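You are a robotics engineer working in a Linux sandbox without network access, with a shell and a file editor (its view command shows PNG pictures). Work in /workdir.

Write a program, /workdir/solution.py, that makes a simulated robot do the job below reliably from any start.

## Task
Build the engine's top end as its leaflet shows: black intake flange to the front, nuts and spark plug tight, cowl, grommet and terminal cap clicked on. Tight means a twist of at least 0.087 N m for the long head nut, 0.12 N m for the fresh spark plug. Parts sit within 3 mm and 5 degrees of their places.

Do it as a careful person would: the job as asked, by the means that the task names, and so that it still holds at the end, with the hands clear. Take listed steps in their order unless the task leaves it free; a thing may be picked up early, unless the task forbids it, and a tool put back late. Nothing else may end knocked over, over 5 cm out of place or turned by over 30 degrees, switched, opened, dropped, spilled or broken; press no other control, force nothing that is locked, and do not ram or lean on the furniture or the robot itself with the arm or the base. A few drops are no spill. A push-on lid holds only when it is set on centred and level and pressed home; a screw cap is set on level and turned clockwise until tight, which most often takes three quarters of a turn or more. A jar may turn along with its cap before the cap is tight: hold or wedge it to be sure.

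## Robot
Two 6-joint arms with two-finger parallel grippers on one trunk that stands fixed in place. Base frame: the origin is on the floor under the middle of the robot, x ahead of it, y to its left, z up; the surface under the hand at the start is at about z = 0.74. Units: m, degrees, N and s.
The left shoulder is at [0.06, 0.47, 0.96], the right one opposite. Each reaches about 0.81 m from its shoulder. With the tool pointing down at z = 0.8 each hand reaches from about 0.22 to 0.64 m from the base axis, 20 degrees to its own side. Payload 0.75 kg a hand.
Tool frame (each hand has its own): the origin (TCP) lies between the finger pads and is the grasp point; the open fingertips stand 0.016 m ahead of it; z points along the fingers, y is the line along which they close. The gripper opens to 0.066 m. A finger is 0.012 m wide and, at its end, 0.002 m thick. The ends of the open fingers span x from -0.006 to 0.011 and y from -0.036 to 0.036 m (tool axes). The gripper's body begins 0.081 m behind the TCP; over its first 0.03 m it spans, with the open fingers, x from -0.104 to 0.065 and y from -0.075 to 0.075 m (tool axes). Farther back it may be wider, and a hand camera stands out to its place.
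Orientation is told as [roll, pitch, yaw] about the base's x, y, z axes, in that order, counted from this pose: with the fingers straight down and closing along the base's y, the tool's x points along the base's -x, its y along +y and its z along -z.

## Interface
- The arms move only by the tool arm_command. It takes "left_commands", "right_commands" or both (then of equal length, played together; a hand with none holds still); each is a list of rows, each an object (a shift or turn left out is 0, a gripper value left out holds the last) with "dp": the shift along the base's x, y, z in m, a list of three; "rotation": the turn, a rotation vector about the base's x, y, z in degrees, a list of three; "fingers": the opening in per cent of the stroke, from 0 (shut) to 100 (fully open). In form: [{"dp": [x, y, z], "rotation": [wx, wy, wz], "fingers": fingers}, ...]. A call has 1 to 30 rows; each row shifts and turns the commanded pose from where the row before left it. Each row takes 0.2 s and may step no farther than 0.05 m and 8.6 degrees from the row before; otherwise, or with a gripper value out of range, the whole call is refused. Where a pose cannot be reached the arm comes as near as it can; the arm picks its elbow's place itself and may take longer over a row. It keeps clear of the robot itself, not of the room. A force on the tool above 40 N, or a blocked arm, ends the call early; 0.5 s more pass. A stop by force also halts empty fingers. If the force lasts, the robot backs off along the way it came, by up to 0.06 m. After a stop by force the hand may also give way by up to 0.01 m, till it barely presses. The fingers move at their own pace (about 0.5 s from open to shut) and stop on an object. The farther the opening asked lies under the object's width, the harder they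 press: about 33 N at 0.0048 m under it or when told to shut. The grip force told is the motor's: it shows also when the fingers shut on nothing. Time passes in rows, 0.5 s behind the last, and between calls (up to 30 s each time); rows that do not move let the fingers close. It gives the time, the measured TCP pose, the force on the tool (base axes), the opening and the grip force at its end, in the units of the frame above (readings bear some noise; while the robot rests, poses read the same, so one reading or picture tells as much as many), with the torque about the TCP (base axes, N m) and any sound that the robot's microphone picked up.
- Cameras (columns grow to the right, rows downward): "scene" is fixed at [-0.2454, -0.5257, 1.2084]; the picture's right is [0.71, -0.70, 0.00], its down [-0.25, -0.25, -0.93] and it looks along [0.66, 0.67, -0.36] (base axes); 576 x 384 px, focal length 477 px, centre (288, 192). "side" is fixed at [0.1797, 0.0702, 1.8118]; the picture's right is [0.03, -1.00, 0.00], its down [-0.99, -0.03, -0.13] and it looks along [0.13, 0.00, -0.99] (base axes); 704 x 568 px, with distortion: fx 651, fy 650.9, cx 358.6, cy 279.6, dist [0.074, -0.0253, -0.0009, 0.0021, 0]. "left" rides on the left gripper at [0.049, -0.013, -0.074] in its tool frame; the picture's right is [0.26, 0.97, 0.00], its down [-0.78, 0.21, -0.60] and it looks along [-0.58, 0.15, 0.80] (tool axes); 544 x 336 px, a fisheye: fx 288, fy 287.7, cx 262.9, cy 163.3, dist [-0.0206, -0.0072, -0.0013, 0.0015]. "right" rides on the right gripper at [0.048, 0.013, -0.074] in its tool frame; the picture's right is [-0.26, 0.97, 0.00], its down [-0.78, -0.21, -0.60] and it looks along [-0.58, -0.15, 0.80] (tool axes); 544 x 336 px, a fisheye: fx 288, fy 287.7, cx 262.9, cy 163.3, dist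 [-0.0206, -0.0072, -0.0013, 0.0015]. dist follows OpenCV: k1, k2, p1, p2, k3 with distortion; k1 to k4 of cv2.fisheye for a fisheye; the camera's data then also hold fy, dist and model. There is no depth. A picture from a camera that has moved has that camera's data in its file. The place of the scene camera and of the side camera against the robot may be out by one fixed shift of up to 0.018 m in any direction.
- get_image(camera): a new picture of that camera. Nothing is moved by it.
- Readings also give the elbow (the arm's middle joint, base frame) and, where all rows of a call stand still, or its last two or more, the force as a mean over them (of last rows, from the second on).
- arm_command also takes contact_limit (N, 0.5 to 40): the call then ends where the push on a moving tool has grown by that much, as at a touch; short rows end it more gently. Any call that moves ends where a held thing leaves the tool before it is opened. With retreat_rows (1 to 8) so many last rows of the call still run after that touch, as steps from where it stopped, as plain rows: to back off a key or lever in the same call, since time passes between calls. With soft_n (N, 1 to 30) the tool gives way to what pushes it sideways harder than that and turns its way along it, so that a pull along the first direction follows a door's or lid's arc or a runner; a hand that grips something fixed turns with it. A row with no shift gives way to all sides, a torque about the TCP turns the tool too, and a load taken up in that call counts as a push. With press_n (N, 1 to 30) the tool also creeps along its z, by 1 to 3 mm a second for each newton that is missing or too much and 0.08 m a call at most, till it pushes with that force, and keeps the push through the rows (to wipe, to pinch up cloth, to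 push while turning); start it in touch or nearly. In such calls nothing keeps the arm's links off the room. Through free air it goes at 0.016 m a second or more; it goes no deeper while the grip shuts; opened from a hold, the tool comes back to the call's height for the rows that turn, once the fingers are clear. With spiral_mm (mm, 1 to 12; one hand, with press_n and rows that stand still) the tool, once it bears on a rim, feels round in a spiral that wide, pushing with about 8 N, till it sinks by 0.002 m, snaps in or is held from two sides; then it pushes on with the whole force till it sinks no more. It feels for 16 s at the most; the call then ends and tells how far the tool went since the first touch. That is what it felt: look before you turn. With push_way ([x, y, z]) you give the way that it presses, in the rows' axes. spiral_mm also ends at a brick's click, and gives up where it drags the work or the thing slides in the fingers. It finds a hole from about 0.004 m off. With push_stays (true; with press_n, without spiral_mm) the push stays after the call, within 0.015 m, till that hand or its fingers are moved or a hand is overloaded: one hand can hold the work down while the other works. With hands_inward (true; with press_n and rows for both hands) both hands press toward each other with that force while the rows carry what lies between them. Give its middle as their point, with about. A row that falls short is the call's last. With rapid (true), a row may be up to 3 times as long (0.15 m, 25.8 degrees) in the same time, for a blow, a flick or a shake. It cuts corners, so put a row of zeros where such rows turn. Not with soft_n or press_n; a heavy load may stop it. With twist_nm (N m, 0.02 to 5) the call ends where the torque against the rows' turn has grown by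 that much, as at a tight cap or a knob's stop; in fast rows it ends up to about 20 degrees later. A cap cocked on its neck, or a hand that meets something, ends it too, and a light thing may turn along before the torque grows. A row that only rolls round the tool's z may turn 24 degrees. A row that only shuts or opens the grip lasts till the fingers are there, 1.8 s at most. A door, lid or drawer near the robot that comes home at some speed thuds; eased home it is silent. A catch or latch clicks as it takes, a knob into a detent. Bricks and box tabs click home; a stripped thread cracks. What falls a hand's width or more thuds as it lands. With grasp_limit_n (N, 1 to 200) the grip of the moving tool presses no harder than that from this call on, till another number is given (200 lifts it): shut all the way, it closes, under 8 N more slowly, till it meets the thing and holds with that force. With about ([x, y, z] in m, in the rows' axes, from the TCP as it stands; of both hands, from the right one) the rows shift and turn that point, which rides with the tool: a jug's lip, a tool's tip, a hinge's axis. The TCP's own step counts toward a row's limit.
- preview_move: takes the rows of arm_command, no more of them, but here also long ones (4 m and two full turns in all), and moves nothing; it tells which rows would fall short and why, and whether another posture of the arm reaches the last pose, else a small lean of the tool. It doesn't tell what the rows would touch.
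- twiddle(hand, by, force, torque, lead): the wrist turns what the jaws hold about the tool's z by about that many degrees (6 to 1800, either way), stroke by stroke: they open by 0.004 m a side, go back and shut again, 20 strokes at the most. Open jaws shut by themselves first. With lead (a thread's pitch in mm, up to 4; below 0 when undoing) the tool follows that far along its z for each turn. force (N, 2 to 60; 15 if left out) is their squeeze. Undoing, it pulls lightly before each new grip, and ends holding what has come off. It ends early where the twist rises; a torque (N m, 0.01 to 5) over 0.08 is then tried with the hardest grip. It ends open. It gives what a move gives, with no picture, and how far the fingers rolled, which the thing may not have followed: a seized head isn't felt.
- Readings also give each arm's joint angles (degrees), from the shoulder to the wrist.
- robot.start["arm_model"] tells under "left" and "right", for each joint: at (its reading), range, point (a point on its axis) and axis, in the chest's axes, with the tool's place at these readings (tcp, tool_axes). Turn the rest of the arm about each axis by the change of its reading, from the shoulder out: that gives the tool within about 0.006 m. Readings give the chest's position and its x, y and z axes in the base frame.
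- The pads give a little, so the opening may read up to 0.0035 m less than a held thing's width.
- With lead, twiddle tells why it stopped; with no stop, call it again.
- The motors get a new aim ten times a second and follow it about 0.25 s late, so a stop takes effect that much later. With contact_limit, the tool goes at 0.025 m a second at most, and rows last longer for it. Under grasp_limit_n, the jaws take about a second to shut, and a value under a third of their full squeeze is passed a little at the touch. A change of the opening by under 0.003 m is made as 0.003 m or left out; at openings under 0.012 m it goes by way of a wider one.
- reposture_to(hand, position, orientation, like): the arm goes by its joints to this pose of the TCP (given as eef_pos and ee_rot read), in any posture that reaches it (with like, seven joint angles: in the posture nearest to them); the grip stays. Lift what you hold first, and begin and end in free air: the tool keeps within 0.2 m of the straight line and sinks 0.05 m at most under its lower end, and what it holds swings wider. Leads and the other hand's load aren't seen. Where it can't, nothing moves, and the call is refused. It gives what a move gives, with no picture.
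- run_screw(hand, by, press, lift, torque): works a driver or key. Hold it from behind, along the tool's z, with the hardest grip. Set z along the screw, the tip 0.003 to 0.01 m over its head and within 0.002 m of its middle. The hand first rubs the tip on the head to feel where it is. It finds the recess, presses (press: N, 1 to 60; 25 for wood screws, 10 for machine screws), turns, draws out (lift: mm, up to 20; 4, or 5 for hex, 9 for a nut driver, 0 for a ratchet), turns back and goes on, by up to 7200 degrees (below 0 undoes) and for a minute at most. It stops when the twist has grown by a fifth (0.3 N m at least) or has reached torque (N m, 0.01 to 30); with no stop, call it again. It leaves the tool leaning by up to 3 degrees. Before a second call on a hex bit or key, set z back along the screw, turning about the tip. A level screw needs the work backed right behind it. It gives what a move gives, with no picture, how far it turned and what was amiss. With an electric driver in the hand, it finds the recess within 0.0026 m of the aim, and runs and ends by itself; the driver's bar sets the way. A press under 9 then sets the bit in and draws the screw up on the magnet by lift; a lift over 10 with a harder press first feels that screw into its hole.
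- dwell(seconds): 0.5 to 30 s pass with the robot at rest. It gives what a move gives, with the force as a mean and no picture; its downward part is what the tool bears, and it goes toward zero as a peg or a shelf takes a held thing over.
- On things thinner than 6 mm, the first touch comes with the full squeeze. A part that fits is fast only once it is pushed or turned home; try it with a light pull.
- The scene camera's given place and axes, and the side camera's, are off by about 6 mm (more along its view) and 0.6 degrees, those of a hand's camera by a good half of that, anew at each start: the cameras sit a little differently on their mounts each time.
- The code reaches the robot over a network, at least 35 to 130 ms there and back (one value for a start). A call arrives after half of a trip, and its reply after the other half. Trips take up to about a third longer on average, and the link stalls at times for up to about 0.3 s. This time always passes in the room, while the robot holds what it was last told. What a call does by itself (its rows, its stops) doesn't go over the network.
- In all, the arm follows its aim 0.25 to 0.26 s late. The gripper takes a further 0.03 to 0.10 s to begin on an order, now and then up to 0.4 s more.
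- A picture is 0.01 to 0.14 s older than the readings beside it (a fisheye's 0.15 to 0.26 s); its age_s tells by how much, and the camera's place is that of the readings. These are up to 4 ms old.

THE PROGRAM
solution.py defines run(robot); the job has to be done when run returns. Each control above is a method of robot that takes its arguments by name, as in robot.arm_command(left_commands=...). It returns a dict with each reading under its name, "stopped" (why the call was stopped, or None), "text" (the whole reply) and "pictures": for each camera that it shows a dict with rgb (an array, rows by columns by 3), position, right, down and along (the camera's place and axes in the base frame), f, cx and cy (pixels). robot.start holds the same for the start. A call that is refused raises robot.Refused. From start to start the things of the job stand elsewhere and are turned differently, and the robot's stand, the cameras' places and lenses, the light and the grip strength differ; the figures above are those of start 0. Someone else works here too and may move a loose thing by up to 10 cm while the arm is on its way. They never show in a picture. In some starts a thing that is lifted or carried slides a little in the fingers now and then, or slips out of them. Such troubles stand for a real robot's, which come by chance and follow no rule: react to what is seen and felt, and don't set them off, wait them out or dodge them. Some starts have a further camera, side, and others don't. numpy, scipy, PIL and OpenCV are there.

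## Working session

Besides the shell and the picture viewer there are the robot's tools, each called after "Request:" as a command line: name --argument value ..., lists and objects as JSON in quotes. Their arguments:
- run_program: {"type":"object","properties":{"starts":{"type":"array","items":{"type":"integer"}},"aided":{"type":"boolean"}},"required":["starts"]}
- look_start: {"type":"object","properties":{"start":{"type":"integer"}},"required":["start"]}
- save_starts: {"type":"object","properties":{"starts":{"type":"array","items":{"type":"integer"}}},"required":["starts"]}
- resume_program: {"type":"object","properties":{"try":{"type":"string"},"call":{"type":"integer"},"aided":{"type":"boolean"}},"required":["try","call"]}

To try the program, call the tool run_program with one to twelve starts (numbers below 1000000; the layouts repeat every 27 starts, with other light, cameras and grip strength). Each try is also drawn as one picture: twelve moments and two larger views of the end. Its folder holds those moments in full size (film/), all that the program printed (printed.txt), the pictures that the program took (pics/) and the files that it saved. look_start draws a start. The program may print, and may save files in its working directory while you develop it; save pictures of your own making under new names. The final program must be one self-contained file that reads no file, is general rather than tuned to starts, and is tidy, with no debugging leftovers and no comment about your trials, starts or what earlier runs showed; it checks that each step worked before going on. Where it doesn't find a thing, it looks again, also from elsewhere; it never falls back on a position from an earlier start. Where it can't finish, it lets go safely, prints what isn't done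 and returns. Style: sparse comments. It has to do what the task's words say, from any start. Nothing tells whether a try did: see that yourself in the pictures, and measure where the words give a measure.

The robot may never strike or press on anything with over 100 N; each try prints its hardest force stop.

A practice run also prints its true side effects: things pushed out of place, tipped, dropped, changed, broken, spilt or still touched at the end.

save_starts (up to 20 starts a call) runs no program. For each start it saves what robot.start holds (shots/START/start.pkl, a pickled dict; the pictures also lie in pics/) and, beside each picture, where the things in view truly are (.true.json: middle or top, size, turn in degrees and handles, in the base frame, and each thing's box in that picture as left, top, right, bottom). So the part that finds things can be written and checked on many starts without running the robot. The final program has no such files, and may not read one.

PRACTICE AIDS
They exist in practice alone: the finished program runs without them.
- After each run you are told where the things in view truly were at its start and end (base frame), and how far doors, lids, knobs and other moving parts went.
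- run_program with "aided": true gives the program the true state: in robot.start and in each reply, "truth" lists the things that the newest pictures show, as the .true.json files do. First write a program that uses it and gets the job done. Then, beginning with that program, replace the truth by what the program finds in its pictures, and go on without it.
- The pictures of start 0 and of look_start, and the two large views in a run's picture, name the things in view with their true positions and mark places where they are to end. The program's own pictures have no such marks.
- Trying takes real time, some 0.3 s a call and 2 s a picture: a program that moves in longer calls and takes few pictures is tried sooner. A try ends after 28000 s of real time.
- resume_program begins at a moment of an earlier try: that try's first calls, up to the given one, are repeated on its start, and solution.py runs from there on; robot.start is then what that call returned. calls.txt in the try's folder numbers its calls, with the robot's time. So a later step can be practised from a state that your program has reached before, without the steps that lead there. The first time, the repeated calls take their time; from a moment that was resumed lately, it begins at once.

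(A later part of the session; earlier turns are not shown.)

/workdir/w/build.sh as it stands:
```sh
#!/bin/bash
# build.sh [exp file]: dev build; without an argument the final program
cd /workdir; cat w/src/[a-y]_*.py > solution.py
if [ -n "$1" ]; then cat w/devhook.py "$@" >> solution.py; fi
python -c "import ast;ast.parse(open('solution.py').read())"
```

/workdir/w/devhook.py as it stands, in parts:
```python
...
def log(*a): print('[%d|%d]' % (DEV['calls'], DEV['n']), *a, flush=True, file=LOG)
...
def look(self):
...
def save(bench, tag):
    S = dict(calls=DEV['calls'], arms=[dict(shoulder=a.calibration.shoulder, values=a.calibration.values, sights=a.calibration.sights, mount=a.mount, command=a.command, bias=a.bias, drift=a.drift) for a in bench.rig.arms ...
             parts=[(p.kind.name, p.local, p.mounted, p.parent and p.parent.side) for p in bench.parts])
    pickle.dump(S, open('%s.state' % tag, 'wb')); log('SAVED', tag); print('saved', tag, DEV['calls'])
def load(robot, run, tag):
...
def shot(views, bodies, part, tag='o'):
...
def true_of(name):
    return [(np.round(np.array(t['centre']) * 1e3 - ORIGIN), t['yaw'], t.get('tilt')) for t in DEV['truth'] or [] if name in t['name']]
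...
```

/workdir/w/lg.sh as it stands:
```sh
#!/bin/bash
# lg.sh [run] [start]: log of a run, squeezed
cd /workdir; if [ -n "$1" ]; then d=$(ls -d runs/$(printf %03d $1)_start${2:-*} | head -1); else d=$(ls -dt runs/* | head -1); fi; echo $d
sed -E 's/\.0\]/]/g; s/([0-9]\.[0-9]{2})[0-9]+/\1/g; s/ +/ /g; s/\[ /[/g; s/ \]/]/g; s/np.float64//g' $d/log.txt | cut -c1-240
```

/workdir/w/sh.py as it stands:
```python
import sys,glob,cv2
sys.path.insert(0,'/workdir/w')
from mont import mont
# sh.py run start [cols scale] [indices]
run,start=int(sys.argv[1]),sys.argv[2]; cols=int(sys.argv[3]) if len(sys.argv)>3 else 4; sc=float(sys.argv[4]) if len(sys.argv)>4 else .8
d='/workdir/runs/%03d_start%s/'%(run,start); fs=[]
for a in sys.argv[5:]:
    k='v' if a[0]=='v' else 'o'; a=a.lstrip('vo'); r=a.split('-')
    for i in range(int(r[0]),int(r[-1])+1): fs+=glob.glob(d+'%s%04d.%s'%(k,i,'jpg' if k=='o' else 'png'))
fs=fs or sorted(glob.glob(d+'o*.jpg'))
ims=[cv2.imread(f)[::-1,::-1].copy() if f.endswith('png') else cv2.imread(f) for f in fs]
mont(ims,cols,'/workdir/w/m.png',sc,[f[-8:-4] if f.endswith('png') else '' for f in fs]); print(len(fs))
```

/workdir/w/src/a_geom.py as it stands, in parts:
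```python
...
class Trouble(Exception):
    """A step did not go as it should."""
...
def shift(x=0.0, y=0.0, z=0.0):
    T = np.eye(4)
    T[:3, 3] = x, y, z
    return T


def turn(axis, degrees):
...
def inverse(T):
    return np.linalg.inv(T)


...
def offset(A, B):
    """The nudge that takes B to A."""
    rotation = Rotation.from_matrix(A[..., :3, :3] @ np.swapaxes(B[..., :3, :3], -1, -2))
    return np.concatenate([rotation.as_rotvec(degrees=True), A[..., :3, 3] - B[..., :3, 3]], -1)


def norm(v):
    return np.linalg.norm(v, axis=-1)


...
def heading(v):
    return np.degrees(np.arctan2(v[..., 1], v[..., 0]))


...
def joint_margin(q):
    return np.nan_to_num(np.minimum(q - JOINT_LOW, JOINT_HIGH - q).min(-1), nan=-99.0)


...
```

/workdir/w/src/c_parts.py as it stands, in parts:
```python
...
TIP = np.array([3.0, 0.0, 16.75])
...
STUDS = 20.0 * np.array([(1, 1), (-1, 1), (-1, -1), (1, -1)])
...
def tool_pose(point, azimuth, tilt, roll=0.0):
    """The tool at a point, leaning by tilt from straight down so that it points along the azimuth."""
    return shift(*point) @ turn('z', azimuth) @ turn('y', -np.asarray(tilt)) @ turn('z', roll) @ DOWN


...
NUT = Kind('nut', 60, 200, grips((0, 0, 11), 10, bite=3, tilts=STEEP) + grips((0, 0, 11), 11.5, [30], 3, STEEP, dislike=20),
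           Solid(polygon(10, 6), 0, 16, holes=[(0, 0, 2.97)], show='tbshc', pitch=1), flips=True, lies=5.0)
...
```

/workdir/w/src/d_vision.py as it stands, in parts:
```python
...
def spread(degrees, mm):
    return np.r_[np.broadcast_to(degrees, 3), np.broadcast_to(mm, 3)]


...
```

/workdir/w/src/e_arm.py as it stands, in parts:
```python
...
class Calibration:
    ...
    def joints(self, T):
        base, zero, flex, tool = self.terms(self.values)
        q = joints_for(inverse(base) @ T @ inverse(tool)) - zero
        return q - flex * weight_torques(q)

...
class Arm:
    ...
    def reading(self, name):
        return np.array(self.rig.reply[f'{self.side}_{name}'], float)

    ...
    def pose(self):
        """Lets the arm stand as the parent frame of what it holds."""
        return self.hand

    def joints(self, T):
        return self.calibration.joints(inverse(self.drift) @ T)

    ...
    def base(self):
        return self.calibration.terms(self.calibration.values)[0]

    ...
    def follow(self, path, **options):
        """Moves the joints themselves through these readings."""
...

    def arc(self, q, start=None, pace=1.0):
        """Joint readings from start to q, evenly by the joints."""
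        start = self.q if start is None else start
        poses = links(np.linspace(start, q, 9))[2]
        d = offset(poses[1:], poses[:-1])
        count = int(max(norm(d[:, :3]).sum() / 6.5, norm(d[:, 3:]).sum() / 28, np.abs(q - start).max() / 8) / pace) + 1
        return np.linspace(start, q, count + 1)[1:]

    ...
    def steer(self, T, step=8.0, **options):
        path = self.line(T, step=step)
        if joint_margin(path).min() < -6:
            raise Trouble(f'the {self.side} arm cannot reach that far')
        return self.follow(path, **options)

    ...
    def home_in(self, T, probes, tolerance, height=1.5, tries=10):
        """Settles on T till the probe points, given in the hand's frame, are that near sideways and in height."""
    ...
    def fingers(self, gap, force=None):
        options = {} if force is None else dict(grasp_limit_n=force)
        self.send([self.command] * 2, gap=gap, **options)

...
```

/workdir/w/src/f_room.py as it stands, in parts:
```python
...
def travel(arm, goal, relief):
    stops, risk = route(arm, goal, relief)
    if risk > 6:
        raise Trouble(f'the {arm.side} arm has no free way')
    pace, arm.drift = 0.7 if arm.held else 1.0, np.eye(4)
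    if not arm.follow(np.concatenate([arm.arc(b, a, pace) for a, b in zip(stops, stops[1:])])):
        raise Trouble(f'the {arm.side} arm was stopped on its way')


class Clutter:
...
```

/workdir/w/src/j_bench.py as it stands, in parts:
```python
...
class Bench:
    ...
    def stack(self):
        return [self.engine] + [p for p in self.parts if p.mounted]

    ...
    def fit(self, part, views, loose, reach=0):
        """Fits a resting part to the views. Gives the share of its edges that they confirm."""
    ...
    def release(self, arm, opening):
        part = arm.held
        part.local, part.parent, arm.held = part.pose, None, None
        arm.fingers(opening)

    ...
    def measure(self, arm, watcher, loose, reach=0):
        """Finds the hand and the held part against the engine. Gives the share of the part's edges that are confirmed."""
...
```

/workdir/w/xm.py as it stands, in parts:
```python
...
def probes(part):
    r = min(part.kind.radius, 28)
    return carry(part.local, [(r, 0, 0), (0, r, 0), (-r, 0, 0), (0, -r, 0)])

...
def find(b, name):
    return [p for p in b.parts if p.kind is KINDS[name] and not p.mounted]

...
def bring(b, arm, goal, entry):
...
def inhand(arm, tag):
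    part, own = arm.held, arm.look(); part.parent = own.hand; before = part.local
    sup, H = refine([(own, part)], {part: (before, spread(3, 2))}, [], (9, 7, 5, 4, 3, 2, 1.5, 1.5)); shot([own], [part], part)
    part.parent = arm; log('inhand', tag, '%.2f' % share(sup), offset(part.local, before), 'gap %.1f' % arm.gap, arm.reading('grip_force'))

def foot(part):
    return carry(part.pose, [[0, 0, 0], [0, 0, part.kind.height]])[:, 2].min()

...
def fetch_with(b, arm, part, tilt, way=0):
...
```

View /workdir/start0/pics/000_side.png

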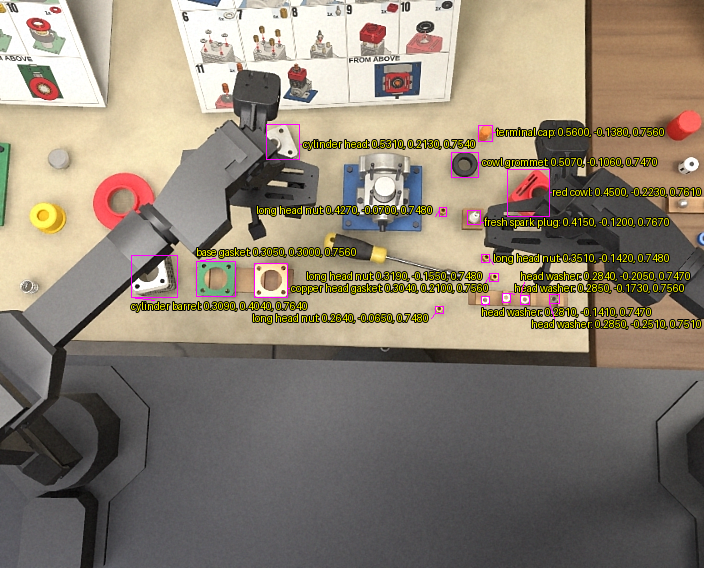

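```bash
cd /workdir; w/lg.sh 27 | tail -22; ls runs/027_start0 | head -50; tail -5 runs/027_start0/calls.txt | cut -c1-300; cat runs/027_start0/printed.txt | tail -30
```

```text
[387|3] gap 9.2 for 10.0 force 33.1 [0.15 0.14 -0.32 0.16 0.02 -1.45]
[390|4] inhand up 0.84 [-0.35 -0.63 -0.8 0.02 -0.07 -0.04] gap 9.2 32.8
[390|4] watch [200. 20. -97. 40.] 43.61
[395|6] measure [[0.83, 76], [0.61, 57], [0.66, 134], [0.63, 128], [0.47, 108]] hand [-0.04 0.02 -0.2 -0.21 -0.1 -0.12] grip [-0.27 -0.04 -0.67 -0.16 0.06 0.42] gap 9.2
[395|6] sup 0.72 [-0.05 0.4 0.44 -1.1 1.24 23.11]
[399|8] measure [[0.77, 79], [0.71, 66], [0.7, 135], [0.7, 128], [0.46, 111]] hand [-0.12 -0.08 -0.06 0.08 -0.2 0.39] grip [-0.07 0.23 0.05 0.15 -0.02 1.13] gap 9.2
[399|8] sup 0.72 [-0.22 0.03 0.13 0.13 1.11 14.32]
[399|8] SAVED overnut
[413|10] measure [[0.81, 80], [0.75, 68], [0.57, 136], [0.66, 119], [0.53, 112]] hand [0.05 -0. 0.02 -0.19 -0.08 0.23] grip [-0.04 -0.36 0.45 0.01 -0.03 0.67] gap 9.2
[413|10] TRY [-0.33 0.04 -0.04 -0.39 -0.15 -1.19] [-0.12 0.22 -0.19 -0.24 0.05 -1.35] [0.31 0.36 -0.58 -0.39 0.18 -1.76] [0.2 -1.8 10.7] [(array([-13., -100., 8.]), -81.0, 0), (array([-176., -95., 8.]), -127.0, 0), (array([-20., -20., 162.]
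[414|10] up [-0.29 0.3 -0.17 -0.65 -0.09 -1.52] [-3.3 -2.5 -3.9]
[426|12] measure [[0.88, 81], [0.69, 65], [0.54, 134], [0.66, 120], [0.53, 112]] hand [-0.08 -0.05 -0.03 -0.01 -0.07 -0.24] grip [0.22 0.19 -0.67 0.3 -0.01 -0.04] gap 9.2
[426|12] TRY [0.11 0.08 0.08 -0.16 0.2 2.91] [0.23 0.16 0.17 -0.34 0.44 -1.46] [0.04 -0.19 0.74 -0.36 0.1 -1.72] [-1.7 -4. 6.7] [(array([-13., -100., 8.]), -81.0, 0), (array([-176., -95., 8.]), -127.0, 0), (array([-20., -20., 162.]), -122.0
[427|12] up [-0.08 -0.08 0.11 -0.66 -0.14 2.15] [1.3 -0.1 -2.3]
[440|14] measure [[0.84, 82], [0.6, 68], [0.67, 136], [0.69, 121], [0.54, 112]] hand [-0.01 0.06 -0.09 -0.12 0.03 0.01] grip [0.12 0.65 0.73 0.06 -0.03 0.08] gap 9.2
[440|14] TRY [-0.09 -0.08 0.03 0.13 0.34 3.14] [0.31 -0.2 0.16 0.26 1.8 0.97] [-0.35 0.01 -0.77 0.14 1.69 0.68] [-2.4 -3.5 6.6] [(array([-13., -100., 8.]), -81.0, 0), (array([-176., -95., 8.]), -127.0, 0), (array([-19., -19., 165.]), -123.0
[444|16] measure [[0.89, 83], [0.65, 84], [0.54, 109], [0.74, 123], [0.79, 107]] hand [0.2 0.05 0.58 -0.11 -0.15 0.17] grip [-0.19 1.23 -0.32 0.24 0.02 -0.1] gap 9.2
[444|16] turn [-0.61 0.64 -33.77 -0.76 1.09 1.44] [5.4 5.8 0.3] [-0.04 0.11 -0.03] 9.2
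[448|18] measure [[0.94, 79], [0.65, 71], [0.56, 64], [0.68, 119], [0.86, 87]] hand [-0.13 0.09 -0.25 0.06 0.67 -0.52] grip [-0.03 -0.84 0.42 0.05 0.03 -0.55] gap 9.2
[448|18] turn [-0.02 0.22 -70.49 -0.36 0.25 -1.7] [-3.8 -6.8 2.2] [0.15 0. 0.04] 9.2
[452|20] check 0.62 [-0.26 0.56 -72.49 -0.48 0.14 -1.58] [(array([-13., -100., 8.]), -81.0, 0), (array([-176., -95., 8.]), -127.0, 0), (array([-20., -20., 162.]), 167.0, 0), (array([-121., -185., 8.]), -92.0, 0), (array([-94., -18., 15.]), 
[452|20] SAVED nuton
calls.txt
film
film.png
log.txt
nuton.state
o0000.jpg
o0001.jpg
o0003.jpg
o0004.jpg
o0005.jpg
o0006.jpg
o0007.jpg
o0008.jpg
o0009.jpg
o0010.jpg
o0011.jpg
o0012.jpg
o0013.jpg
o0014.jpg
o0015.jpg
o0016.jpg
o0017.jpg
o0018.jpg
o0019.jpg
overnut.state
pics
printed.txt
solution.py
v0000.pkl
v0000.png
v0001.pkl
v0001.png
v0002.pkl
v0002.png
v0003.pkl
v0003.png
v0004.pkl
v0004.png
v0005.pkl
v0005.png
v0006.pkl
v0006.png
v0007.pkl
v0007.png
v0008.pkl
v0008.png
v0009.pkl
v0009.png
v0010.pkl
v0010.png
448 553.6 s get_image
449 555.1 s arm_command
450 556.2 s dwell
451 556.3 s get_image
452 556.5 s get_image
saved overnut 399
saved nuton 452
```

```bash
cd /workdir; cat >> w/xm.py <<'E'

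def swing(arm, c, tool, a0, a1, z0, z1, **options):
    n = int(abs(a1 - a0) / 7) + 1
    T = np.array([shift(c[0], c[1], z) @ turn('z', a) @ tool for a, z in zip(np.linspace(a0, a1, n + 1)[1:], np.linspace(z0, z1, n + 1)[1:])])
    Q = arm.joints(T)
    assert joint_margin(Q).min() > -3, joint_margin(Q)
    return arm.follow(Q, **options)

def nearest_true(name, c):
    t = true_of(name); return min(t, key=lambda t: norm(t[0][:2] - c)) if t else None
E
cat > w/x10.py <<'E'
def run(robot):
    b = load(robot, 27, 'nuton'); arm = b.rig.right; c = STUDS[2]; watcher = b.rig.left
    part = [p for p in b.parts if p.kind is NUT and p.mounted][0]
    tool = tool_pose((0, 0, 11), 0, 18) @ shift(*[0, 0, 3] - TIP)
    a1 = heading(part.pose[:2, 0]); z = foot(part); log(a1, heading(c - arm.base[:2, 3]), z, offset(arm.hand, part.pose @ tool))
    for k in range(24):
        swing(arm, c, tool, a1, a1 + 60, z, z, gap=19)
        e0 = offset(arm.hand, shift(*c, z) @ turn('z', a1 + 60) @ tool)
        arm.fingers(0, 12); g0 = arm.gap
        swing(arm, c, tool, a1 + 60, a1, z, z - .2)
        e1 = offset(arm.hand, shift(*c, z) @ turn('z', a1) @ tool); r = 'gap %.1f %.1f' % (g0, arm.gap), arm.reading('force'), arm.reading('torque')
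        arm.fingers(19)
        if k % 2: 
            v = watcher.look(); t = nearest_true('nut', c); z = t[0][2] - 8
        log(k, e0, e1, *r, t if k % 2 else '')
    part.local = shift(*c, z) @ turn('z', a1); save(b, 'mid')
E
w/build.sh w/xm.py w/x10.py
```

```text
(no output)
```

Request:
resume_program --try "027_start0" --call 452 --aided true

```text
start 0: the program ran to its end; ended at 759 s after 120 calls; force stops 0; side effects: none; picture: runs/028_start0/film.png
truly, at the start (base frame, m): base gasket middle [0.305, 0.3, 0.756], turned -90.0 degrees; cylinder barrel middle [0.309, 0.404, 0.764], turned -166.0 degrees; copper head gasket middle [0.304, 0.21, 0.756], turned -88.0 degrees; cylinder head middle [0.531, 0.213, 0.754], turned 114.0 degrees; head washer middle [0.281, -0.141, 0.747], turned -85.0 degrees; head washer middle [0.285, -0.173, 0.756], turned -90.0 degrees; head washer middle [0.284, -0.205, 0.747], turned -88.0 degrees; head washer middle [0.285, -0.251, 0.751], turned -88.0 degrees; long head nut middle [0.427, -0.07, 0.748], turned -81.0 degrees; long head nut middle [0.264, -0.065, 0.748], turned -127.0 degrees; long head nut middle [0.351, -0.142, 0.748], turned -102.0 degrees; long head nut middle [0.319, -0.155, 0.748], turned -92.0 degrees; fresh spark plug middle [0.415, -0.12, 0.767], turned -90.0 degrees; red cowl middle [0.45, -0.223, 0.761], turned 48.0 degrees; cowl grommet middle [0.507, -0.106, 0.747], turned -97.0 degrees; terminal cap middle [0.56, -0.138, 0.756], turned -68.0 degrees
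truly, at the end (base frame, m): base gasket middle [0.441, 0.03, 0.823], turned 90.0 degrees; cylinder barrel middle [0.437, 0.03, 0.848], turned -90.0 degrees; cylinder head middle [0.44, 0.031, 0.887], turned 90.0 degrees; head washer middle [0.281, -0.141, 0.747], turned -85.0 degrees; head washer middle [0.285, -0.173, 0.756], turned -90.0 degrees; head washer middle [0.284, -0.205, 0.747], turned -88.0 degrees; head washer middle [0.285, -0.251, 0.751], turned -88.0 degrees; long head nut middle [0.427, -0.07, 0.748], turned -81.0 degrees; long head nut middle [0.264, -0.065, 0.748], turned -127.0 degrees; long head nut middle [0.42, 0.01, 0.898], turned 166.0 degrees; long head nut middle [0.319, -0.155, 0.748], turned -92.0 degrees; fresh spark plug middle [0.415, -0.12, 0.767], turned -90.0 degrees; red cowl middle [0.45, -0.223, 0.761], turned 48.0 degrees; cowl grommet middle [0.507, -0.106, 0.747], turned -97.0 degrees; terminal cap middle [0.56, -0.138, 0.756], turned -68.0 degrees; yellow nut driver middle [0.346, 0.012, 0.755], turned -103.0 degrees
saved mid 572
```

```bash
cd /workdir; w/lg.sh
```

```text
runs/028_start0
[452|0] 15.90 53.39 154.42 [-0.42 -0.84 0.83 -0.27 0.02 -2.46]
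[456|0] 0 [-0.2 -0.07 -0.19 0.03 -1.09 -3.57] [-0.11 -0.09 0.02 -1.02 -0.09 -3.44] gap 9.5 9.5 [-1.4 -4.5 0.5] [0.1 0.02 0.04] 
[462|1] 1 [-0.23 0.23 -0.27 0.12 -0.47 -3.33] [-0.11 -0.09 -0.08 -0.41 0.1 -3.94] gap 9.4 9.4 [-2.8 -4.5 -0.2] [0.14 0.07 0.04] (array([-20., -20., 162.]), 46.0, 0)
[466|1] 2 [-0.1 0.29 -0.25 -0.37 -1.16 -2.88] [-0.28 -0.14 0.17 -0.13 0.02 -2.63] gap 9.5 9.5 [-3.1 -6. -0.1] [0.15 -0.02 0.1] 
[472|2] 3 [-0.05 0.08 -0.02 -0.56 -0.78 -2.91] [-0.32 -0.04 -0.02 -1.14 0.03 -2.53] gap 9.5 9.5 [-2.3 -5.3 -1.1] [0.16 0.01 0.03] (array([-20., -20., 161.]), -74.0, 0)
[476|2] 4 [-0.34 0.16 0. 0.11 -1.07 -2.11] [-0.17 -0.22 0.18 -1.11 -0.11 -1.93] gap 9.4 9.4 [-2.7 -4.9 -0.9] [0.14 0.05 0.] 
[482|3] 5 [-0.26 0.14 -0.42 -0.28 -1.77 -2.03] [-0.08 -0.19 0.21 -1.2 -0.21 -2.32] gap 9.4 9.4 [-1.9 -4.5 -1.1] [0.21 0.06 0.06] (array([-20., -20., 161.]), 166.0, 0)
[486|3] 6 [-0.29 0.05 -0.35 -0.88 -1.19 -2.15] [-0.09 -0.19 -0.08 -0.31 0.1 -1.83] gap 9.5 9.5 [-1.3 -2.6 -2.8] [0.22 -0.06 0.03] 
[492|4] 7 [-0.13 0.2 -0.18 -1.27 -0.67 -1.3] [0.02 -0.26 -0.15 -0.7 0.1 -0.94] gap 9.5 9.5 [-1.4 -2.2 -0.5] [0.18 -0.06 0.02] (array([-20., -20., 161.]), 46.0, 0)
[496|4] 8 [-0.25 0.13 -0.11 -1.59 -1.36 -0.82] [-0.18 -0.21 -0.1 -1.02 0.21 -0.95] gap 9.4 9.4 [-3. -5.4 0.5] [0.14 0.04 0.02] 
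[502|5] 9 [-0.19 0.02 -0.35 -1.48 -1.08 -0.45] [-0.06 -0.28 0.02 -1.21 -0.2 -0.44] gap 9.5 9.5 [-1.1 -2.8 -0.9] [0.12 0.05 0.02] (array([-20., -20., 160.]), -74.0, 0)
[506|5] 10 [-0.14 0.2 -0.29 -1.07 -0.77 -0.81] [-0.07 -0.28 -0.19 -0.8 -0.01 -0.55] gap 9.4 9.4 [-2. -3.4 0.3] [0.18 0. 0.02] 
[512|6] 11 [-0.24 0.13 -0.02 -1.48 -1.66 -0.11] [0.05 -0.36 0.03 -1.59 -0.22 0.36] gap 9.5 9.5 [-1.4 -3.1 -1.3] [0.1 0.04 0.04] (array([-20., -20., 160.]), 166.0, 0)
[516|6] 12 [-0.16 0.11 -0.13 -2.07 -1.46 -0.01] [-0.15 -0.31 0.08 -1.41 -0.2 0.35] gap 9.5 9.5 [-2.2 -6.2 -0.7] [0.18 -0.02 0.02] 
[522|7] 13 [-0.19 0.02 -0.25 -1.58 -1.17 0.76] [-0.21 -0.11 -0.1 -1.93 -0.18 0.47] gap 9.5 9.5 [-4. -4.9 -1.] [0.14 0.07 0.03] (array([-20., -20., 160.]), 46.0, 0)
[526|7] 14 [0.06 0.15 -0.2 -2.15 -0.56 0.2] [0.18 -0.43 0.16 -1.38 -0.22 1.06] gap 9.5 9.5 [-1.9 -3.1 0.8] [0.15 -0.05 0.04] 
[532|8] 15 [-0.02 0.27 -0.26 -2.27 -0.95 0.71] [-0.07 -0.28 -0.09 -1.61 -0.3 0.45] gap 9.5 9.5 [-0.8 -2.7 -2.1] [0.18 -0.06 0.01] (array([-20., -20., 159.]), -74.0, 0)
[536|8] 16 [-0.15 0.11 -0.02 -2.77 -0.96 1.29] [0.06 -0.36 0.04 -1.49 -0.31 1.76] gap 9.5 9.5 [-0.8 -3.7 0.1] [0.19 -0.02 0.05] 
[542|9] 17 [-0.03 0.28 -0.46 -2.67 -0.95 1.8] [0.05 -0.36 -0.06 -1.2 -0.1 1.95] gap 9.5 9.5 [-0.5 -4.1 -0.7] [0.19 -0.08 0.05] (array([-20., -20., 159.]), 166.0, 0)
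[546|9] 18 [-0.1 -0. -0.35 -1.77 -0.78 2.15] [-0.06 -0.29 0.11 -2.01 -0.5 2.06] gap 9.5 9.5 [-0.8 -1.7 -2.4] [0.09 0.01 0.] 
[552|10] 19 [-0.13 0.2 -0.08 -2.49 -0.65 2.5] [-0.15 -0.31 0.08 -2.32 -0.3 2.15] gap 9.4 9.4 [-2.6 -5. -0.1] [0.13 0.02 0.04] (array([-20., -20., 159.]), 46.0, 0)
[556|10] 20 [-0.05 0.18 -0.38 -2.48 -0.56 2.59] [-0.05 -0.29 0.21 -2.11 -0.39 2.37] gap 9.5 9.5 [-3.2 -5.6 0.8] [0.13 -0.03 0.02] 
[562|11] 21 [-0.07 0.09 -0.33 -3.28 -1.25 3.08] [-0.13 -0.4 -0.02 -2.01 -0.2 2.53] gap 9.5 9.5 [-2.1 -5.6 -1.] [0.16 -0.01 0.05] (array([-20., -20., 158.]), -74.0, 0)
[566|11] 22 [-0.05 0.08 -0.03 -2.27 -1.06 2.69] [-0.13 -0.4 -0.02 -1.4 -0.02 2.23] gap 9.5 9.5 [-1.5 -3.5 -0.5] [0.17 -0.03 0.06] 
[572|12] 23 [-0.04 0.18 -0.19 -3.27 -0.65 3.1] [-0.07 -0.28 0.01 -2.31 -0.5 2.86] gap 9.5 9.5 [-0.8 -2.7 -1.] [0.14 -0.07 0.02] (array([-20., -20., 158.]), 166.0, 0)
[572|12] SAVED mid
```

```bash
cd /workdir; cat > w/x10.py <<'E'
def run(robot):
    b = load(robot, 28, 'mid'); arm = b.rig.right; c = STUDS[2]; watcher = b.rig.left
    part = [p for p in b.parts if p.kind is NUT and p.mounted][0]
    tool = tool_pose((0, 0, 11), 0, 18) @ shift(*[0, 0, 3] - TIP)
    a1 = heading(part.pose[:2, 0]); z = foot(part)
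    for k in range(32):
        swing(arm, c, tool, a1, a1 + 60, z, z, gap=19)
        T = shift(*c, z) @ turn('z', a1 + 60) @ tool
        e0 = offset(arm.hand, T); arm.command += 0.4 * (arm.q - arm.joints(T))
        arm.fingers(0, 12); g0 = arm.gap
        swing(arm, c, tool, a1 + 60, a1, z, z - .2)
        e1 = offset(arm.hand, shift(*c, z) @ turn('z', a1) @ tool); r = 'gap %.1f %.1f' % (g0, arm.gap), arm.reading('force'), arm.reading('torque')
        arm.fingers(19)
        if k % 2 or k > 12: 
            v = watcher.look(); t = nearest_true('nut', c); z = t[0][2] - 8
        log(k, e0, e1, *r, t if k % 2 or k > 12 else '')
    part.local = shift(*c, z) @ turn('z', a1); save(b, 'mid')
E
w/build.sh w/xm.py w/x10.py
```

```text
(no output)
```

Request:
resume_program --try "028_start0" --call 572 --aided true

```text
start 0: the program ran to its end; ended at 1037 s after 178 calls; force stops 0; side effects: none; picture: runs/029_start0/film.png
truly, at the start (base frame, m): base gasket middle [0.305, 0.3, 0.756], turned -90.0 degrees; cylinder barrel middle [0.309, 0.404, 0.764], turned -166.0 degrees; copper head gasket middle [0.304, 0.21, 0.756], turned -88.0 degrees; cylinder head middle [0.531, 0.213, 0.754], turned 114.0 degrees; head washer middle [0.281, -0.141, 0.747], turned -85.0 degrees; head washer middle [0.285, -0.173, 0.756], turned -90.0 degrees; head washer middle [0.284, -0.205, 0.747], turned -88.0 degrees; head washer middle [0.285, -0.251, 0.751], turned -88.0 degrees; long head nut middle [0.427, -0.07, 0.748], turned -81.0 degrees; long head nut middle [0.264, -0.065, 0.748], turned -127.0 degrees; long head nut middle [0.351, -0.142, 0.748], turned -102.0 degrees; long head nut middle [0.319, -0.155, 0.748], turned -92.0 degrees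; fresh spark plug middle [0.415, -0.12, 0.767], turned -90.0 degrees; red cowl middle [0.45, -0.223, 0.761], turned 48.0 degrees; cowl grommet middle [0.507, -0.106, 0.747], turned -97.0 degrees; terminal cap middle [0.56, -0.138, 0.756], turned -68.0 degrees
truly, at the end (base frame, m): base gasket middle [0.441, 0.03, 0.823], turned 90.0 degrees; cylinder barrel middle [0.437, 0.03, 0.848], turned -90.0 degrees; cylinder head middle [0.44, 0.03, 0.887], turned 90.0 degrees; head washer middle [0.281, -0.141, 0.747], turned -85.0 degrees; head washer middle [0.285, -0.173, 0.756], turned -90.0 degrees; head washer middle [0.284, -0.205, 0.747], turned -88.0 degrees; long head nut middle [0.427, -0.07, 0.748], turned -81.0 degrees; long head nut middle [0.264, -0.065, 0.748], turned -127.0 degrees; long head nut middle [0.42, 0.01, 0.895], turned 25.0 degrees; long head nut middle [0.319, -0.155, 0.748], turned -92.0 degrees; fresh spark plug middle [0.415, -0.12, 0.767], turned -90.0 degrees; red cowl middle [0.45, -0.223, 0.761], turned 48.0 degrees; cowl grommet middle [0.507, -0.106, 0.747], turned -97.0 degrees; terminal cap middle [0.56, -0.138, 0.756], turned -68.0 degrees; yellow nut driver middle [0.346, 0.012, 0.755], turned -103.0 degrees; top end leaflet middle [0.699, 0.136, 0.873], turned -86.0 degrees
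saved mid 750
```

```bash
cd /workdir; w/lg.sh
```

```text
runs/029_start0
[576|0] 0 [-0.06 0.09 -0.02 -2.57 -0.36 3.39] [-0.22 -0.43 0.05 -1.81 -0.32 2.73] gap 9.5 9.5 [-2.8 -5.5 -0.7] [0.13 0.05 0.09] 
[582|1] 1 [-0.09 -0. -0.15 -1.96 0.31 2.06] [0.06 -0.68 0.28 -0.86 -0.16 1.91] gap 9.5 9.5 [-1.3 -3.9 -1.4] [0.14 0.02 0.03] (array([-20., -20., 158.]), 46.0, 0)
[586|1] 2 [0.13 0.03 -0.14 -1.93 -0.28 1.89] [0.03 -0.58 0.19 -0.27 -0.14 1.92] gap 9.4 9.4 [-1.6 -4.2 -0.1] [0.15 -0.07 0.09] 
[592|2] 3 [-0.08 -0.01 -0.06 -0.65 -0.29 0.87] [-0.21 -0.43 0.05 -0.5 -0.03 1.32] gap 9.4 9.4 [-2.9 -5.2 0.] [0.15 0.05 0.03] (array([-20., -20., 157.]), -74.0, 0)
[596|2] 4 [0.05 0.05 0.06 -0.73 -0.48 1.4] [-0.18 -0.53 0.13 -0.18 0.24 1.11] gap 9.5 9.5 [-2. -5.1 0.2] [0.2 -0.08 0.01] 
[602|3] 5 [0.06 -0.24 -0.25 -0.42 -0.22 1.13] [-0.17 -0.22 0.07 -1.1 -0.12 1.06] gap 9.5 9.5 [-3.5 -4.5 -0.4] [0.16 0.03 0.02] (array([-20., -20., 157.]), 166.0, 0)
[606|3] 6 [-0.15 0.1 0.07 -0.85 -0.09 0.29] [0.02 -0.49 0.39 0.54 0.45 0.84] gap 9.5 9.5 [-2.2 -2.6 -1.4] [0.12 0.04 0.01] 
[612|4] 7 [0.05 0.05 0.06 -1.33 -0.19 0.9] [-0.08 -0.51 0.36 0.03 0.44 1.03] gap 9.5 9.5 [-3.1 -5.6 -0.5] [0.14 0.01 0.03] (array([-20., -20., 157.]), 46.0, 0)
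[616|4] 8 [0.01 -0.03 -0.17 -0.33 -0.1 0.97] [-0. -0.48 0.09 0.13 0.34 0.73] gap 9.5 9.5 [-1.7 -2.7 -0.5] [0.2 0.01 0.04] 
[622|5] 9 [0.05 0.05 0.06 0.18 -0.39 -0.1] [-0.33 -0.36 0.1 -0.5 -0.05 -0.07] gap 9.4 9.4 [-2. -4.3 -1.4] [0.1 0.09 0.02] (array([-20., -20., 156.]), -74.0, 0)
[626|5] 10 [0.13 -0.06 0.12 -0.01 0.49 1.18] [-0.04 -0.7 0.15 0.85 0.61 1.59] gap 9.5 9.5 [-1.5 -3.5 -0.2] [0.19 -0.07 0.03] 
[632|6] 11 [-0.05 0.08 -0.04 -0.33 0.2 0.38] [0.03 -0.58 0.17 0.15 0.11 0.52] gap 9.4 9.4 [-1. -3.9 -0.1] [0.21 -0.02 0.05] (array([-20., -20., 156.]), 166.0, 0)
[636|6] 12 [-0.11 -0.1 -0.11 -0.82 0.18 0.44] [-0.32 -0.36 0.2 -0.69 0.04 0.23] gap 9.5 9.5 [-2.2 -5.9 -1.9] [0.21 0.03 0.04] 
[642|7] 13 [-0.01 -0.13 -0.12 -0.71 -0.42 0.45] [-0.09 -0.51 0.15 -0.16 0.12 0.73] gap 9.4 9.4 [-2. -5.7 -0.9] [0.12 0.06 0.] (array([-20., -20., 156.]), 46.0, 0)
[648|8] 14 [0.14 0.03 0.05 -0.91 0.7 0.99] [-0.2 -0.43 0.14 1.12 0.45 0.92] gap 9.5 9.5 [-1.9 -4.2 -0.3] [0.15 -0.04 0.01] (array([-20., -20., 156.]), -14.0, 0)
[654|9] 15 [-0.09 -0.11 0.1 0.17 -0.01 0.86] [-0.22 -0.34 0.33 -0.38 0.25 0.65] gap 9.4 9.4 [-2.5 -5.7 -0.6] [0.11 0.03 0.03] (array([-20., -20., 155.]), -74.0, 0)
[660|10] 16 [0.14 0.03 -0.06 -0.19 0.28 -0.11] [0.03 -0.58 0.26 0.87 0.49 0.02] gap 9.5 9.5 [-1.8 -4.7 -2.4] [0.18 0.03 0.04] (array([-20., -20., 155.]), -133.0, 0)
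[666|11] 17 [-0.11 -0.1 -0.11 -0.61 0.37 0.34] [-0.05 -0.61 0.34 0.86 0.4 0.62] gap 9.5 9.5 [-1.4 -4.7 -1.6] [0.16 -0.07 0.05] (array([-20., -20., 155.]), 167.0, 0)
[672|12] 18 [-0.07 -0.01 0.12 -0.42 0.19 0.57] [-0.17 -0.54 0.4 -0.14 0.39 -0.68] gap 9.4 9.4 [-2.1 -4.4 -0.5] [0.15 0.05 0.05] (array([-20., -20., 155.]), 106.0, 0)
[678|13] 19 [0.22 -0.09 0.2 -0.78 0.48 0.39] [-0.21 -0.35 0.53 0.13 0.34 0.75] gap 9.5 9.5 [-3.3 -6. 0.4] [0.22 0.03 0.09] (array([-20., -20., 155.]), 47.0, 0)
[684|14] 20 [0.02 -0.04 -0.19 0.7 -0.72 -0.03] [-0.31 -0.37 0.4 0.12 0.44 0.64] gap 9.5 10.6 [-2.2 -5.5 -0.8] [0.11 -0.01 0.02] (array([-20., -20., 155.]), 26.0, 0)
[690|15] 21 [-0.01 0.16 0.39 -0.71 0.81 0.32] [-0.05 -0.29 0.18 -0.57 -0.06 1.07] gap 10.4 10.6 [-2.1 -5.8 0.6] [0.08 0.02 0.03] (array([-20., -20., 155.]), 26.0, 0)
[696|16] 22 [-0.08 -0.01 0.01 -0.91 -0.21 0.07] [-0.04 -0.7 0.23 -0.04 0.18 0.9] gap 10.4 10.6 [-3.2 -5.5 0.3] [0.11 -0.02 0.02] (array([-20., -20., 155.]), 26.0, 0)
[702|17] 23 [0.12 -0.06 0.01 -0.1 0.48 0.87] [-0.36 -0.58 0.26 0.23 0.52 1.19] gap 10.4 10.6 [-3.3 -5.4 0.1] [0.13 -0.02 0.02] (array([-20., -20., 155.]), 26.0, 0)
[708|18] 24 [-0.17 0.01 0.02 -0.42 -0.21 0.07] [-0.37 -0.58 0.06 0.12 0.41 0.99] gap 10.4 10.6 [-2.8 -6. 0.2] [0.13 -0.02 -0.04] (array([-20., -20., 155.]), 26.0, 0)
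[714|19] 25 [-0. -0.13 -0.02 -0. 0.17 0.45] [-0.31 -0.37 0.49 -0.28 0.13 0.74] gap 10.4 10.6 [-2.5 -6.3 0.3] [0.07 -0.02 0.03] (array([-20., -20., 155.]), 25.0, 0)
[720|20] 26 [-0.01 -0.13 -0.02 -0.5 0.37 0.65] [-0.14 -0.63 0.4 -0.05 0.3 1.01] gap 10.4 10.6 [-4. -5.9 -0.4] [0.13 0.01 0.03] (array([-20., -20., 155.]), 25.0, 0)
[726|21] 27 [0.07 -0.25 0.04 -0.29 -0.03 0.44] [-0.11 -0.42 0.35 0.13 0.33 1.24] gap 10.6 10.6 [-1.7 -3.3 -0.1] [0.14 0.01 0.05] (array([-20., -20., 155.]), 25.0, 0)
[732|22] 28 [0.04 0.06 -0.06 -1.1 0.19 0.48] [0.08 -0.37 0.41 0.45 0.34 1.27] gap 10.4 10.6 [-3.2 -6.1 0.] [0.11 0. 0.04] (array([-20., -20., 155.]), 25.0, 0)
[738|23] 29 [0.03 -0.04 0.11 -0.1 0.48 -0.12] [-0.32 -0.37 0.29 -0.08 0.03 0.54] gap 10.6 10.6 [-2.6 -5.9 -0.9] [0.13 0.01 0.03] (array([-20., -20., 155.]), 25.0, 0)
[744|24] 30 [-0.09 -0.01 -0.19 -0.81 -0.22 -0.24] [-0.12 -0.41 0.15 0.33 0.23 0.74] gap 10.6 10.6 [-1.8 -4.9 0.1] [0.15 -0.04 0.02] (array([-20., -20., 155.]), 25.0, 0)
[750|25] 31 [0.01 0.26 0.22 -0.42 -0.18 0.24] [-0.32 -0.37 0.3 0.22 0.64 0.83] gap 10.6 10.6 [-3.2 -5. -0.4] [0.09 0.02 0.01] (array([-20., -20., 155.]), 25.0, 0)
[750|25] SAVED mid
```

```bash
cd /workdir; cat > w/x10.py <<'E'
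def run(robot):
    b = load(robot, 29, 'mid'); arm = b.rig.right; c = STUDS[2]; watcher = b.rig.left
    part = [p for p in b.parts if p.kind is NUT and p.mounted][0]
    tool = tool_pose((0, 0, 11), 0, 18) @ shift(*[0, 0, 3] - TIP)
    a1 = heading(part.pose[:2, 0]); z = foot(part)
    for k, force in enumerate((0, 12, 18, 18, 25, 25, 200, 200, 200, 200)):
        swing(arm, c, tool, a1, a1 + 60, z, z, gap=19)
        T = shift(*c, z) @ turn('z', a1 + 60) @ tool
        e0 = offset(arm.hand, T); arm.command += 0.4 * (arm.q - arm.joints(T))
        if force: arm.fingers(0, force)
        G = [arm.gap]; M = []
        for a in range(60, 0, -10):
            swing(arm, c, tool, a1 + a, a1 + a - 10, z, z); G.append(arm.gap); M.append(arm.reading('torque')[2])
        g = arm.reading('grip_force'); arm.fingers(19)
        v = watcher.look(); t = nearest_true('nut', c)
        log(force, g, np.array(G), np.array(M), t)
    save(b, 'mid')
E
w/build.sh w/xm.py w/x10.py
```

```text
(no output)
```

Request:
resume_program --try "029_start0" --call 750 --aided true

```text
start 0: the program ran to its end; ended at 1162 s after 109 calls; force stops 0; side effects: none; picture: runs/030_start0/film.png
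truly, at the start (base frame, m): base gasket middle [0.305, 0.3, 0.756], turned -90.0 degrees; cylinder barrel middle [0.309, 0.404, 0.764], turned -166.0 degrees; copper head gasket middle [0.304, 0.21, 0.756], turned -88.0 degrees; cylinder head middle [0.531, 0.213, 0.754], turned 114.0 degrees; head washer middle [0.281, -0.141, 0.747], turned -85.0 degrees; head washer middle [0.285, -0.173, 0.756], turned -90.0 degrees; head washer middle [0.284, -0.205, 0.747], turned -88.0 degrees; head washer middle [0.285, -0.251, 0.751], turned -88.0 degrees; long head nut middle [0.427, -0.07, 0.748], turned -81.0 degrees; long head nut middle [0.264, -0.065, 0.748], turned -127.0 degrees; long head nut middle [0.351, -0.142, 0.748], turned -102.0 degrees; long head nut middle [0.319, -0.155, 0.748], turned -92.0 degrees; fresh spark plug middle [0.415, -0.12, 0.767], turned -90.0 degrees; red cowl middle [0.45, -0.223, 0.761], turned 48.0 degrees; cowl grommet middle [0.507, -0.106, 0.747], turned -97.0 degrees; terminal cap middle [0.56, -0.138, 0.756], turned -68.0 degrees
truly, at the end (base frame, m): base gasket middle [0.441, 0.03, 0.823], turned 90.0 degrees; cylinder barrel middle [0.437, 0.03, 0.848], turned -90.0 degrees; cylinder head middle [0.44, 0.03, 0.887], turned 90.0 degrees; head washer middle [0.281, -0.141, 0.747], turned -85.0 degrees; head washer middle [0.285, -0.173, 0.756], turned -90.0 degrees; head washer middle [0.284, -0.205, 0.747], turned -88.0 degrees; long head nut middle [0.427, -0.07, 0.748], turned -81.0 degrees; long head nut middle [0.264, -0.065, 0.748], turned -127.0 degrees; long head nut middle [0.42, 0.01, 0.895], turned 12.0 degrees; long head nut middle [0.319, -0.155, 0.748], turned -92.0 degrees; fresh spark plug middle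 [0.415, -0.12, 0.767], turned -90.0 degrees; red cowl middle [0.45, -0.223, 0.761], turned 48.0 degrees; cowl grommet middle [0.507, -0.106, 0.747], turned -97.0 degrees; terminal cap middle [0.56, -0.138, 0.756], turned -68.0 degrees; yellow nut driver middle [0.346, 0.012, 0.755], turned -103.0 degrees; top end leaflet middle [0.699, 0.136, 0.873], turned -86.0 degrees
saved mid 859
```

```bash
cd /workdir; w/lg.sh
```

```text
runs/030_start0
[760|1] 0 0.0 [18.5 18.5 18.5 18.5 18.5 18.5 18.5] [0. 0.01 0.02 -0.02 0. 0.02] (array([-20., -20., 155.]), 25.0, 0)
[771|2] 12 14.7 [10.6 10.3 9.5 9.9 10.4 10.6 10.6] [0. 0. 0.09 0.08 0.07 0.06] (array([-20., -20., 155.]), 25.0, 0)
[782|3] 18 19.1 [10.6 10.1 9.5 9.7 10.3 10.6 10.4] [-0.01 0.02 0.12 0.1 0.05 0.06] (array([-20., -20., 155.]), 24.0, 0)
[793|4] 18 16.6 [10.6 10.1 9.5 9.7 10.3 10.6 10.6] [-0.02 0.04 0.08 0.1 0.08 0.03] (array([-20., -20., 155.]), 23.0, 0)
[804|5] 25 25.7 [10.4 10.1 9.4 9.5 10.1 10.4 10.4] [-0.02 -0.04 0.19 0.19 0.15 0.11] (array([-20., -20., 155.]), 21.0, 0)
[815|6] 25 24.7 [10.4 10.1 9.4 9.5 10.1 10.4 10.4] [-0.03 -0.07 0.16 0.17 0.12 0.05] (array([-20., -20., 155.]), 20.0, 0)
[826|7] 200 33.5 [10.3 10.1 9.4 9.2 9.4 10.1 10.4] [0.02 -0.04 0.1 0.27 0.17 0.16] (array([-20., -20., 155.]), 14.0, 0)
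[837|8] 200 33.1 [10.4 10.3 9.7 9.2 9.4 10.1 10.4] [0.07 -0.04 0.01 0.25 0.23 0.18] (array([-20., -20., 155.]), 13.0, 0)
[848|9] 200 33.2 [10.4 10.3 9.7 9.2 9.4 10.1 10.3] [0.07 -0.02 0. 0.26 0.18 0.19] (array([-20., -20., 155.]), 13.0, 0)
[859|10] 200 33.0 [10.4 10.3 9.9 9.2 9.4 10.1 10.3] [0.06 -0.02 0.01 0.27 0.23 0.16] (array([-20., -20., 155.]), 12.0, 0)
[859|10] SAVED mid
```

```bash
cd /workdir; python - <<'E'
import re
p='w/src/e_arm.py'; s=open(p).read()
s=s.replace('''    def arc(self, q, start=None, pace=1.0):''','''    def resync(self, q, gain=0.4):
        """After a move to q through free air: the commanded pose creeps away from what the rows add up to."""
        miss = self.q - q
        self.command = self.command + miss * np.where(np.abs(miss) > 0.8, 0.8, gain)

    def arc(self, q, start=None, pace=1.0):''')
open(p,'w').write(s)
p='w/src/f_room.py'; s=open(p).read()
s=s.replace('''        raise Trouble(f'the {arm.side} arm was stopped on its way')
''','''        raise Trouble(f'the {arm.side} arm was stopped on its way')
    arm.resync(goal)
''')
open(p,'w').write(s)
E
cat > w/x11.py <<'E'
def run(robot):
    b = load(robot, 30, 'mid'); arm = b.rig.right; c = np.zeros(2)
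    nut = [p for p in b.parts if p.kind is NUT and p.mounted][0]; nut.local = shift(-20, -20, 146.6) @ turn('z', 12)
    arm.steer(shift(z=30) @ arm.hand)
    part = find(b, 'plug')[0]
    fetch_with(b, arm, part, 24); inhand(arm, 'up')
    a0 = heading(c - arm.base[:2, 3]) + 30
    goal = shift(0, 0, 152) @ turn('z', a0)
    watcher, up = bring(b, arm, goal, 161); save(b, 'overplug')
    for k in range(3):
        arm.home_in(up(162.2) @ inverse(part.local), probes(part), 0.4, 1.2, tries=10); e0 = offset(part.pose, up(160))
        arm.steer(shift(z=160 - 5 - foot(part)) @ arm.hand, step=10); e1 = offset(part.pose, up(160))
        b.measure(arm, watcher, spread(3, 1), reach=2); log('TRY', e0, e1, offset(part.pose, up(160)), arm.reading('force'), true_of('plug'))
        if k < 2: arm.steer(up(164) @ inverse(part.local)); log('up', offset(part.pose, up(160)), arm.reading('force'))
    tool = inverse(part.local); z = foot(part)
    swing(arm, c, tool, a0, a0 - 60, z - 2, z - 2)
    b.measure(arm, watcher, spread(3, 1), reach=2); log('turn', offset(part.pose, up(160)), arm.reading('force'), arm.reading('torque'), arm.gap)
    b.release(arm, 28); part.mounted = True
    views = [arm.look(), watcher.look()]; log('check', b.fit(part, views, spread(3, 1), reach=2), offset(part.pose, up(160)), true_of('plug')); shot(views, b.stack(), part); save(b, 'plugon')
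E
w/build.sh w/xm.py w/x11.py
```

```text
(no output)
```

Request:
resume_program --try "030_start0" --call 859 --aided true

```text
start 0: the program ran to its end; ended at 1256 s after 89 calls; force stops 0; side effects: none; picture: runs/031_start0/film.png
truly, at the start (base frame, m): base gasket middle [0.305, 0.3, 0.756], turned -90.0 degrees; cylinder barrel middle [0.309, 0.404, 0.764], turned -166.0 degrees; copper head gasket middle [0.304, 0.21, 0.756], turned -88.0 degrees; cylinder head middle [0.531, 0.213, 0.754], turned 114.0 degrees; head washer middle [0.281, -0.141, 0.747], turned -85.0 degrees; head washer middle [0.285, -0.173, 0.756], turned -90.0 degrees; head washer middle [0.284, -0.205, 0.747], turned -88.0 degrees; head washer middle [0.285, -0.251, 0.751], turned -88.0 degrees; long head nut middle [0.427, -0.07, 0.748], turned -81.0 degrees; long head nut middle [0.264, -0.065, 0.748], turned -127.0 degrees; long head nut middle [0.351, -0.142, 0.748], turned -102.0 degrees; long head nut middle [0.319, -0.155, 0.748], turned -92.0 degrees; fresh spark plug middle [0.415, -0.12, 0.767], turned -90.0 degrees; red cowl middle [0.45, -0.223, 0.761], turned 48.0 degrees; cowl grommet middle [0.507, -0.106, 0.747], turned -97.0 degrees; terminal cap middle [0.56, -0.138, 0.756], turned -68.0 degrees
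truly, at the end (base frame, m): base gasket middle [0.441, 0.03, 0.823], turned 90.0 degrees; cylinder barrel middle [0.437, 0.03, 0.848], turned -90.0 degrees; cylinder head middle [0.44, 0.03, 0.887], turned 90.0 degrees; head washer middle [0.281, -0.141, 0.747], turned -85.0 degrees; head washer middle [0.285, -0.173, 0.756], turned -90.0 degrees; head washer middle [0.284, -0.205, 0.747], turned -88.0 degrees; head washer middle [0.285, -0.251, 0.751], turned -88.0 degrees; long head nut middle [0.427, -0.07, 0.748], turned -81.0 degrees; long head nut middle [0.264, -0.065, 0.748], turned -127.0 degrees; long head nut middle [0.42, 0.01, 0.895], turned 12.0 degrees; long head nut middle [0.319, -0.155, 0.748], turned -92.0 degrees; fresh spark plug middle [0.44, 0.03, 0.92], turned -67.0 degrees; red cowl middle [0.45, -0.223, 0.761], turned 48.0 degrees; cowl grommet middle [0.507, -0.106, 0.747], turned -97.0 degrees; terminal cap middle [0.56, -0.138, 0.756], turned -68.0 degrees; yellow nut driver middle [0.346, 0.012, 0.755], turned -103.0 degrees
saved overplug 898
saved plugon 948
```

```bash
cd /workdir; w/lg.sh; python w/sh.py 31 0 5 0.7 0-20
```

```text
runs/031_start0
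[860|0] cost 1.59
[867|2] examine 0.66 [0.78 -0.25 0.03 0.12 0.34 -0.]
[867|2] cost 1.61
[871|3] last look 0.62 [-0.02 0. 0. -0.08 -0.29 -0.19]
[878|3] at grasp [-0.09 0.24 1.29] [-0.6 0.8 2.3]
[885|3] at grasp [0.85 -0.6 0.42] [-0.4 0.1 1.3]
[886|3] gap 17.6 for 19.0 force 33.1 [0.17 -0.28 -0.29 0.85 -0.74 0.09]
[889|4] inhand up 0.81 [-0.28 0.88 -0.13 -0.09 -0.16 0.58] gap 17.6 33.3
[889|4] watch [200. 30. -79.21 40.] 35.25
[894|6] measure [[0.74, 87], [0.37, 51], [0.55, 109], [0.65, 131], [0.86, 107]] hand [0.24 0.16 0.32 -0.31 -0.73 0.84] grip [0.1 0.83 0.22 0.12 0.02 0.34] gap 17.6
[894|6] sup 0.63 [-0.52 0.99 0.07 -1.85 -1.51 23.12]
[898|8] measure [[0.72, 87], [0.31, 51], [0.53, 107], [0.64, 131], [0.87, 111]] hand [0.12 -0.04 0.33 0.05 -0.16 -0.36] grip [0.15 0.06 0.17 0.05 -0.05 -0.1] gap 17.6
[898|8] sup 0.61 [-0.13 -0.34 0.41 -0.26 0.25 17.21]
[898|8] SAVED overplug
[912|10] measure [[0.62, 74], [0.31, 36], [0.61, 95], [0.55, 131], [0.83, 109]] hand [0.29 0.01 0.13 -0.2 -0.15 -0.05] grip [0.98 0.99 1.03 0.07 -0.25 -0.13] gap 17.5
[912|10] TRY [-0.28 0.14 0.1 -0.47 -0.29 3.43] [0.34 0.15 0.16 -0.03 0.48 -2.26] [-0.41 -0.14 -1.07 -0.01 0.34 -2.21] [-2.5 -3.2 11.5] [(array([0., 0., 180.]), -8.0, 0)]
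[913|10] up [-0.22 -0.02 0.04 -0.75 -0.33 0.13] [0. -0.1 -3.1]
[927|12] measure [[0.63, 76], [0.28, 36], [0.59, 96], [0.6, 131], [0.85, 111]] hand [0.21 0.19 0.03 0.19 -0.09 0.31] grip [0.25 0.79 -0.49 0.21 -0.08 0.13] gap 17.6
[927|12] TRY [-0.37 0.36 0.14 -0.58 -0.07 -2.13] [-0.05 0.5 0.11 -0.42 0.21 -2.25] [-0.66 0.33 0.47 -0.27 0.11 -2.15] [-5.8 -6.9 7.6] [(array([0., 0., 180.]), -7.0, 0)]
[928|12] up [-0.28 0.31 0.03 -0.55 -0.1 -1.93] [8.9 11.2 -4.1]
[940|14] measure [[0.62, 76], [0.37, 38], [0.48, 95], [0.61, 131], [0.86, 110]] hand [0.08 -0. -0.01 -0.03 0.15 -0.49] grip [-0.24 1.2 -0.14 -0.22 0.04 0.15] gap 17.6
[940|14] TRY [0.01 0.09 0.14 -0.23 -0.3 1.99] [0.63 0.1 0.2 -0.21 -0.3 -1.59] [-0.47 0.37 0.46 -0.25 0.16 -2.1] [-2.9 -4.8 8.6] [(array([0., 0., 180.]), -7.0, 0)]
[944|16] measure [[0.61, 77], [0.36, 44], [0.69, 65], [0.63, 132], [0.81, 86]] hand [-0.19 -0.13 -0.14 -0.43 0.57 -0.62] grip [-1.08 0.75 -0.33 0.63 0.36 -0.89] gap 17.6
[944|16] turn [-0. 0.48 -59.57 -0.3 -0.02 -2.46] [-4.7 -8.3 2.1] [0.23 0.12 0.03] 17.6
[948|18] check 0.54 [-0.06 0.57 -59.37 -0.37 0.08 -2.47] [(array([0., 0., 180.]), -67.0, 0)]
[948|18] SAVED plugon
17
```

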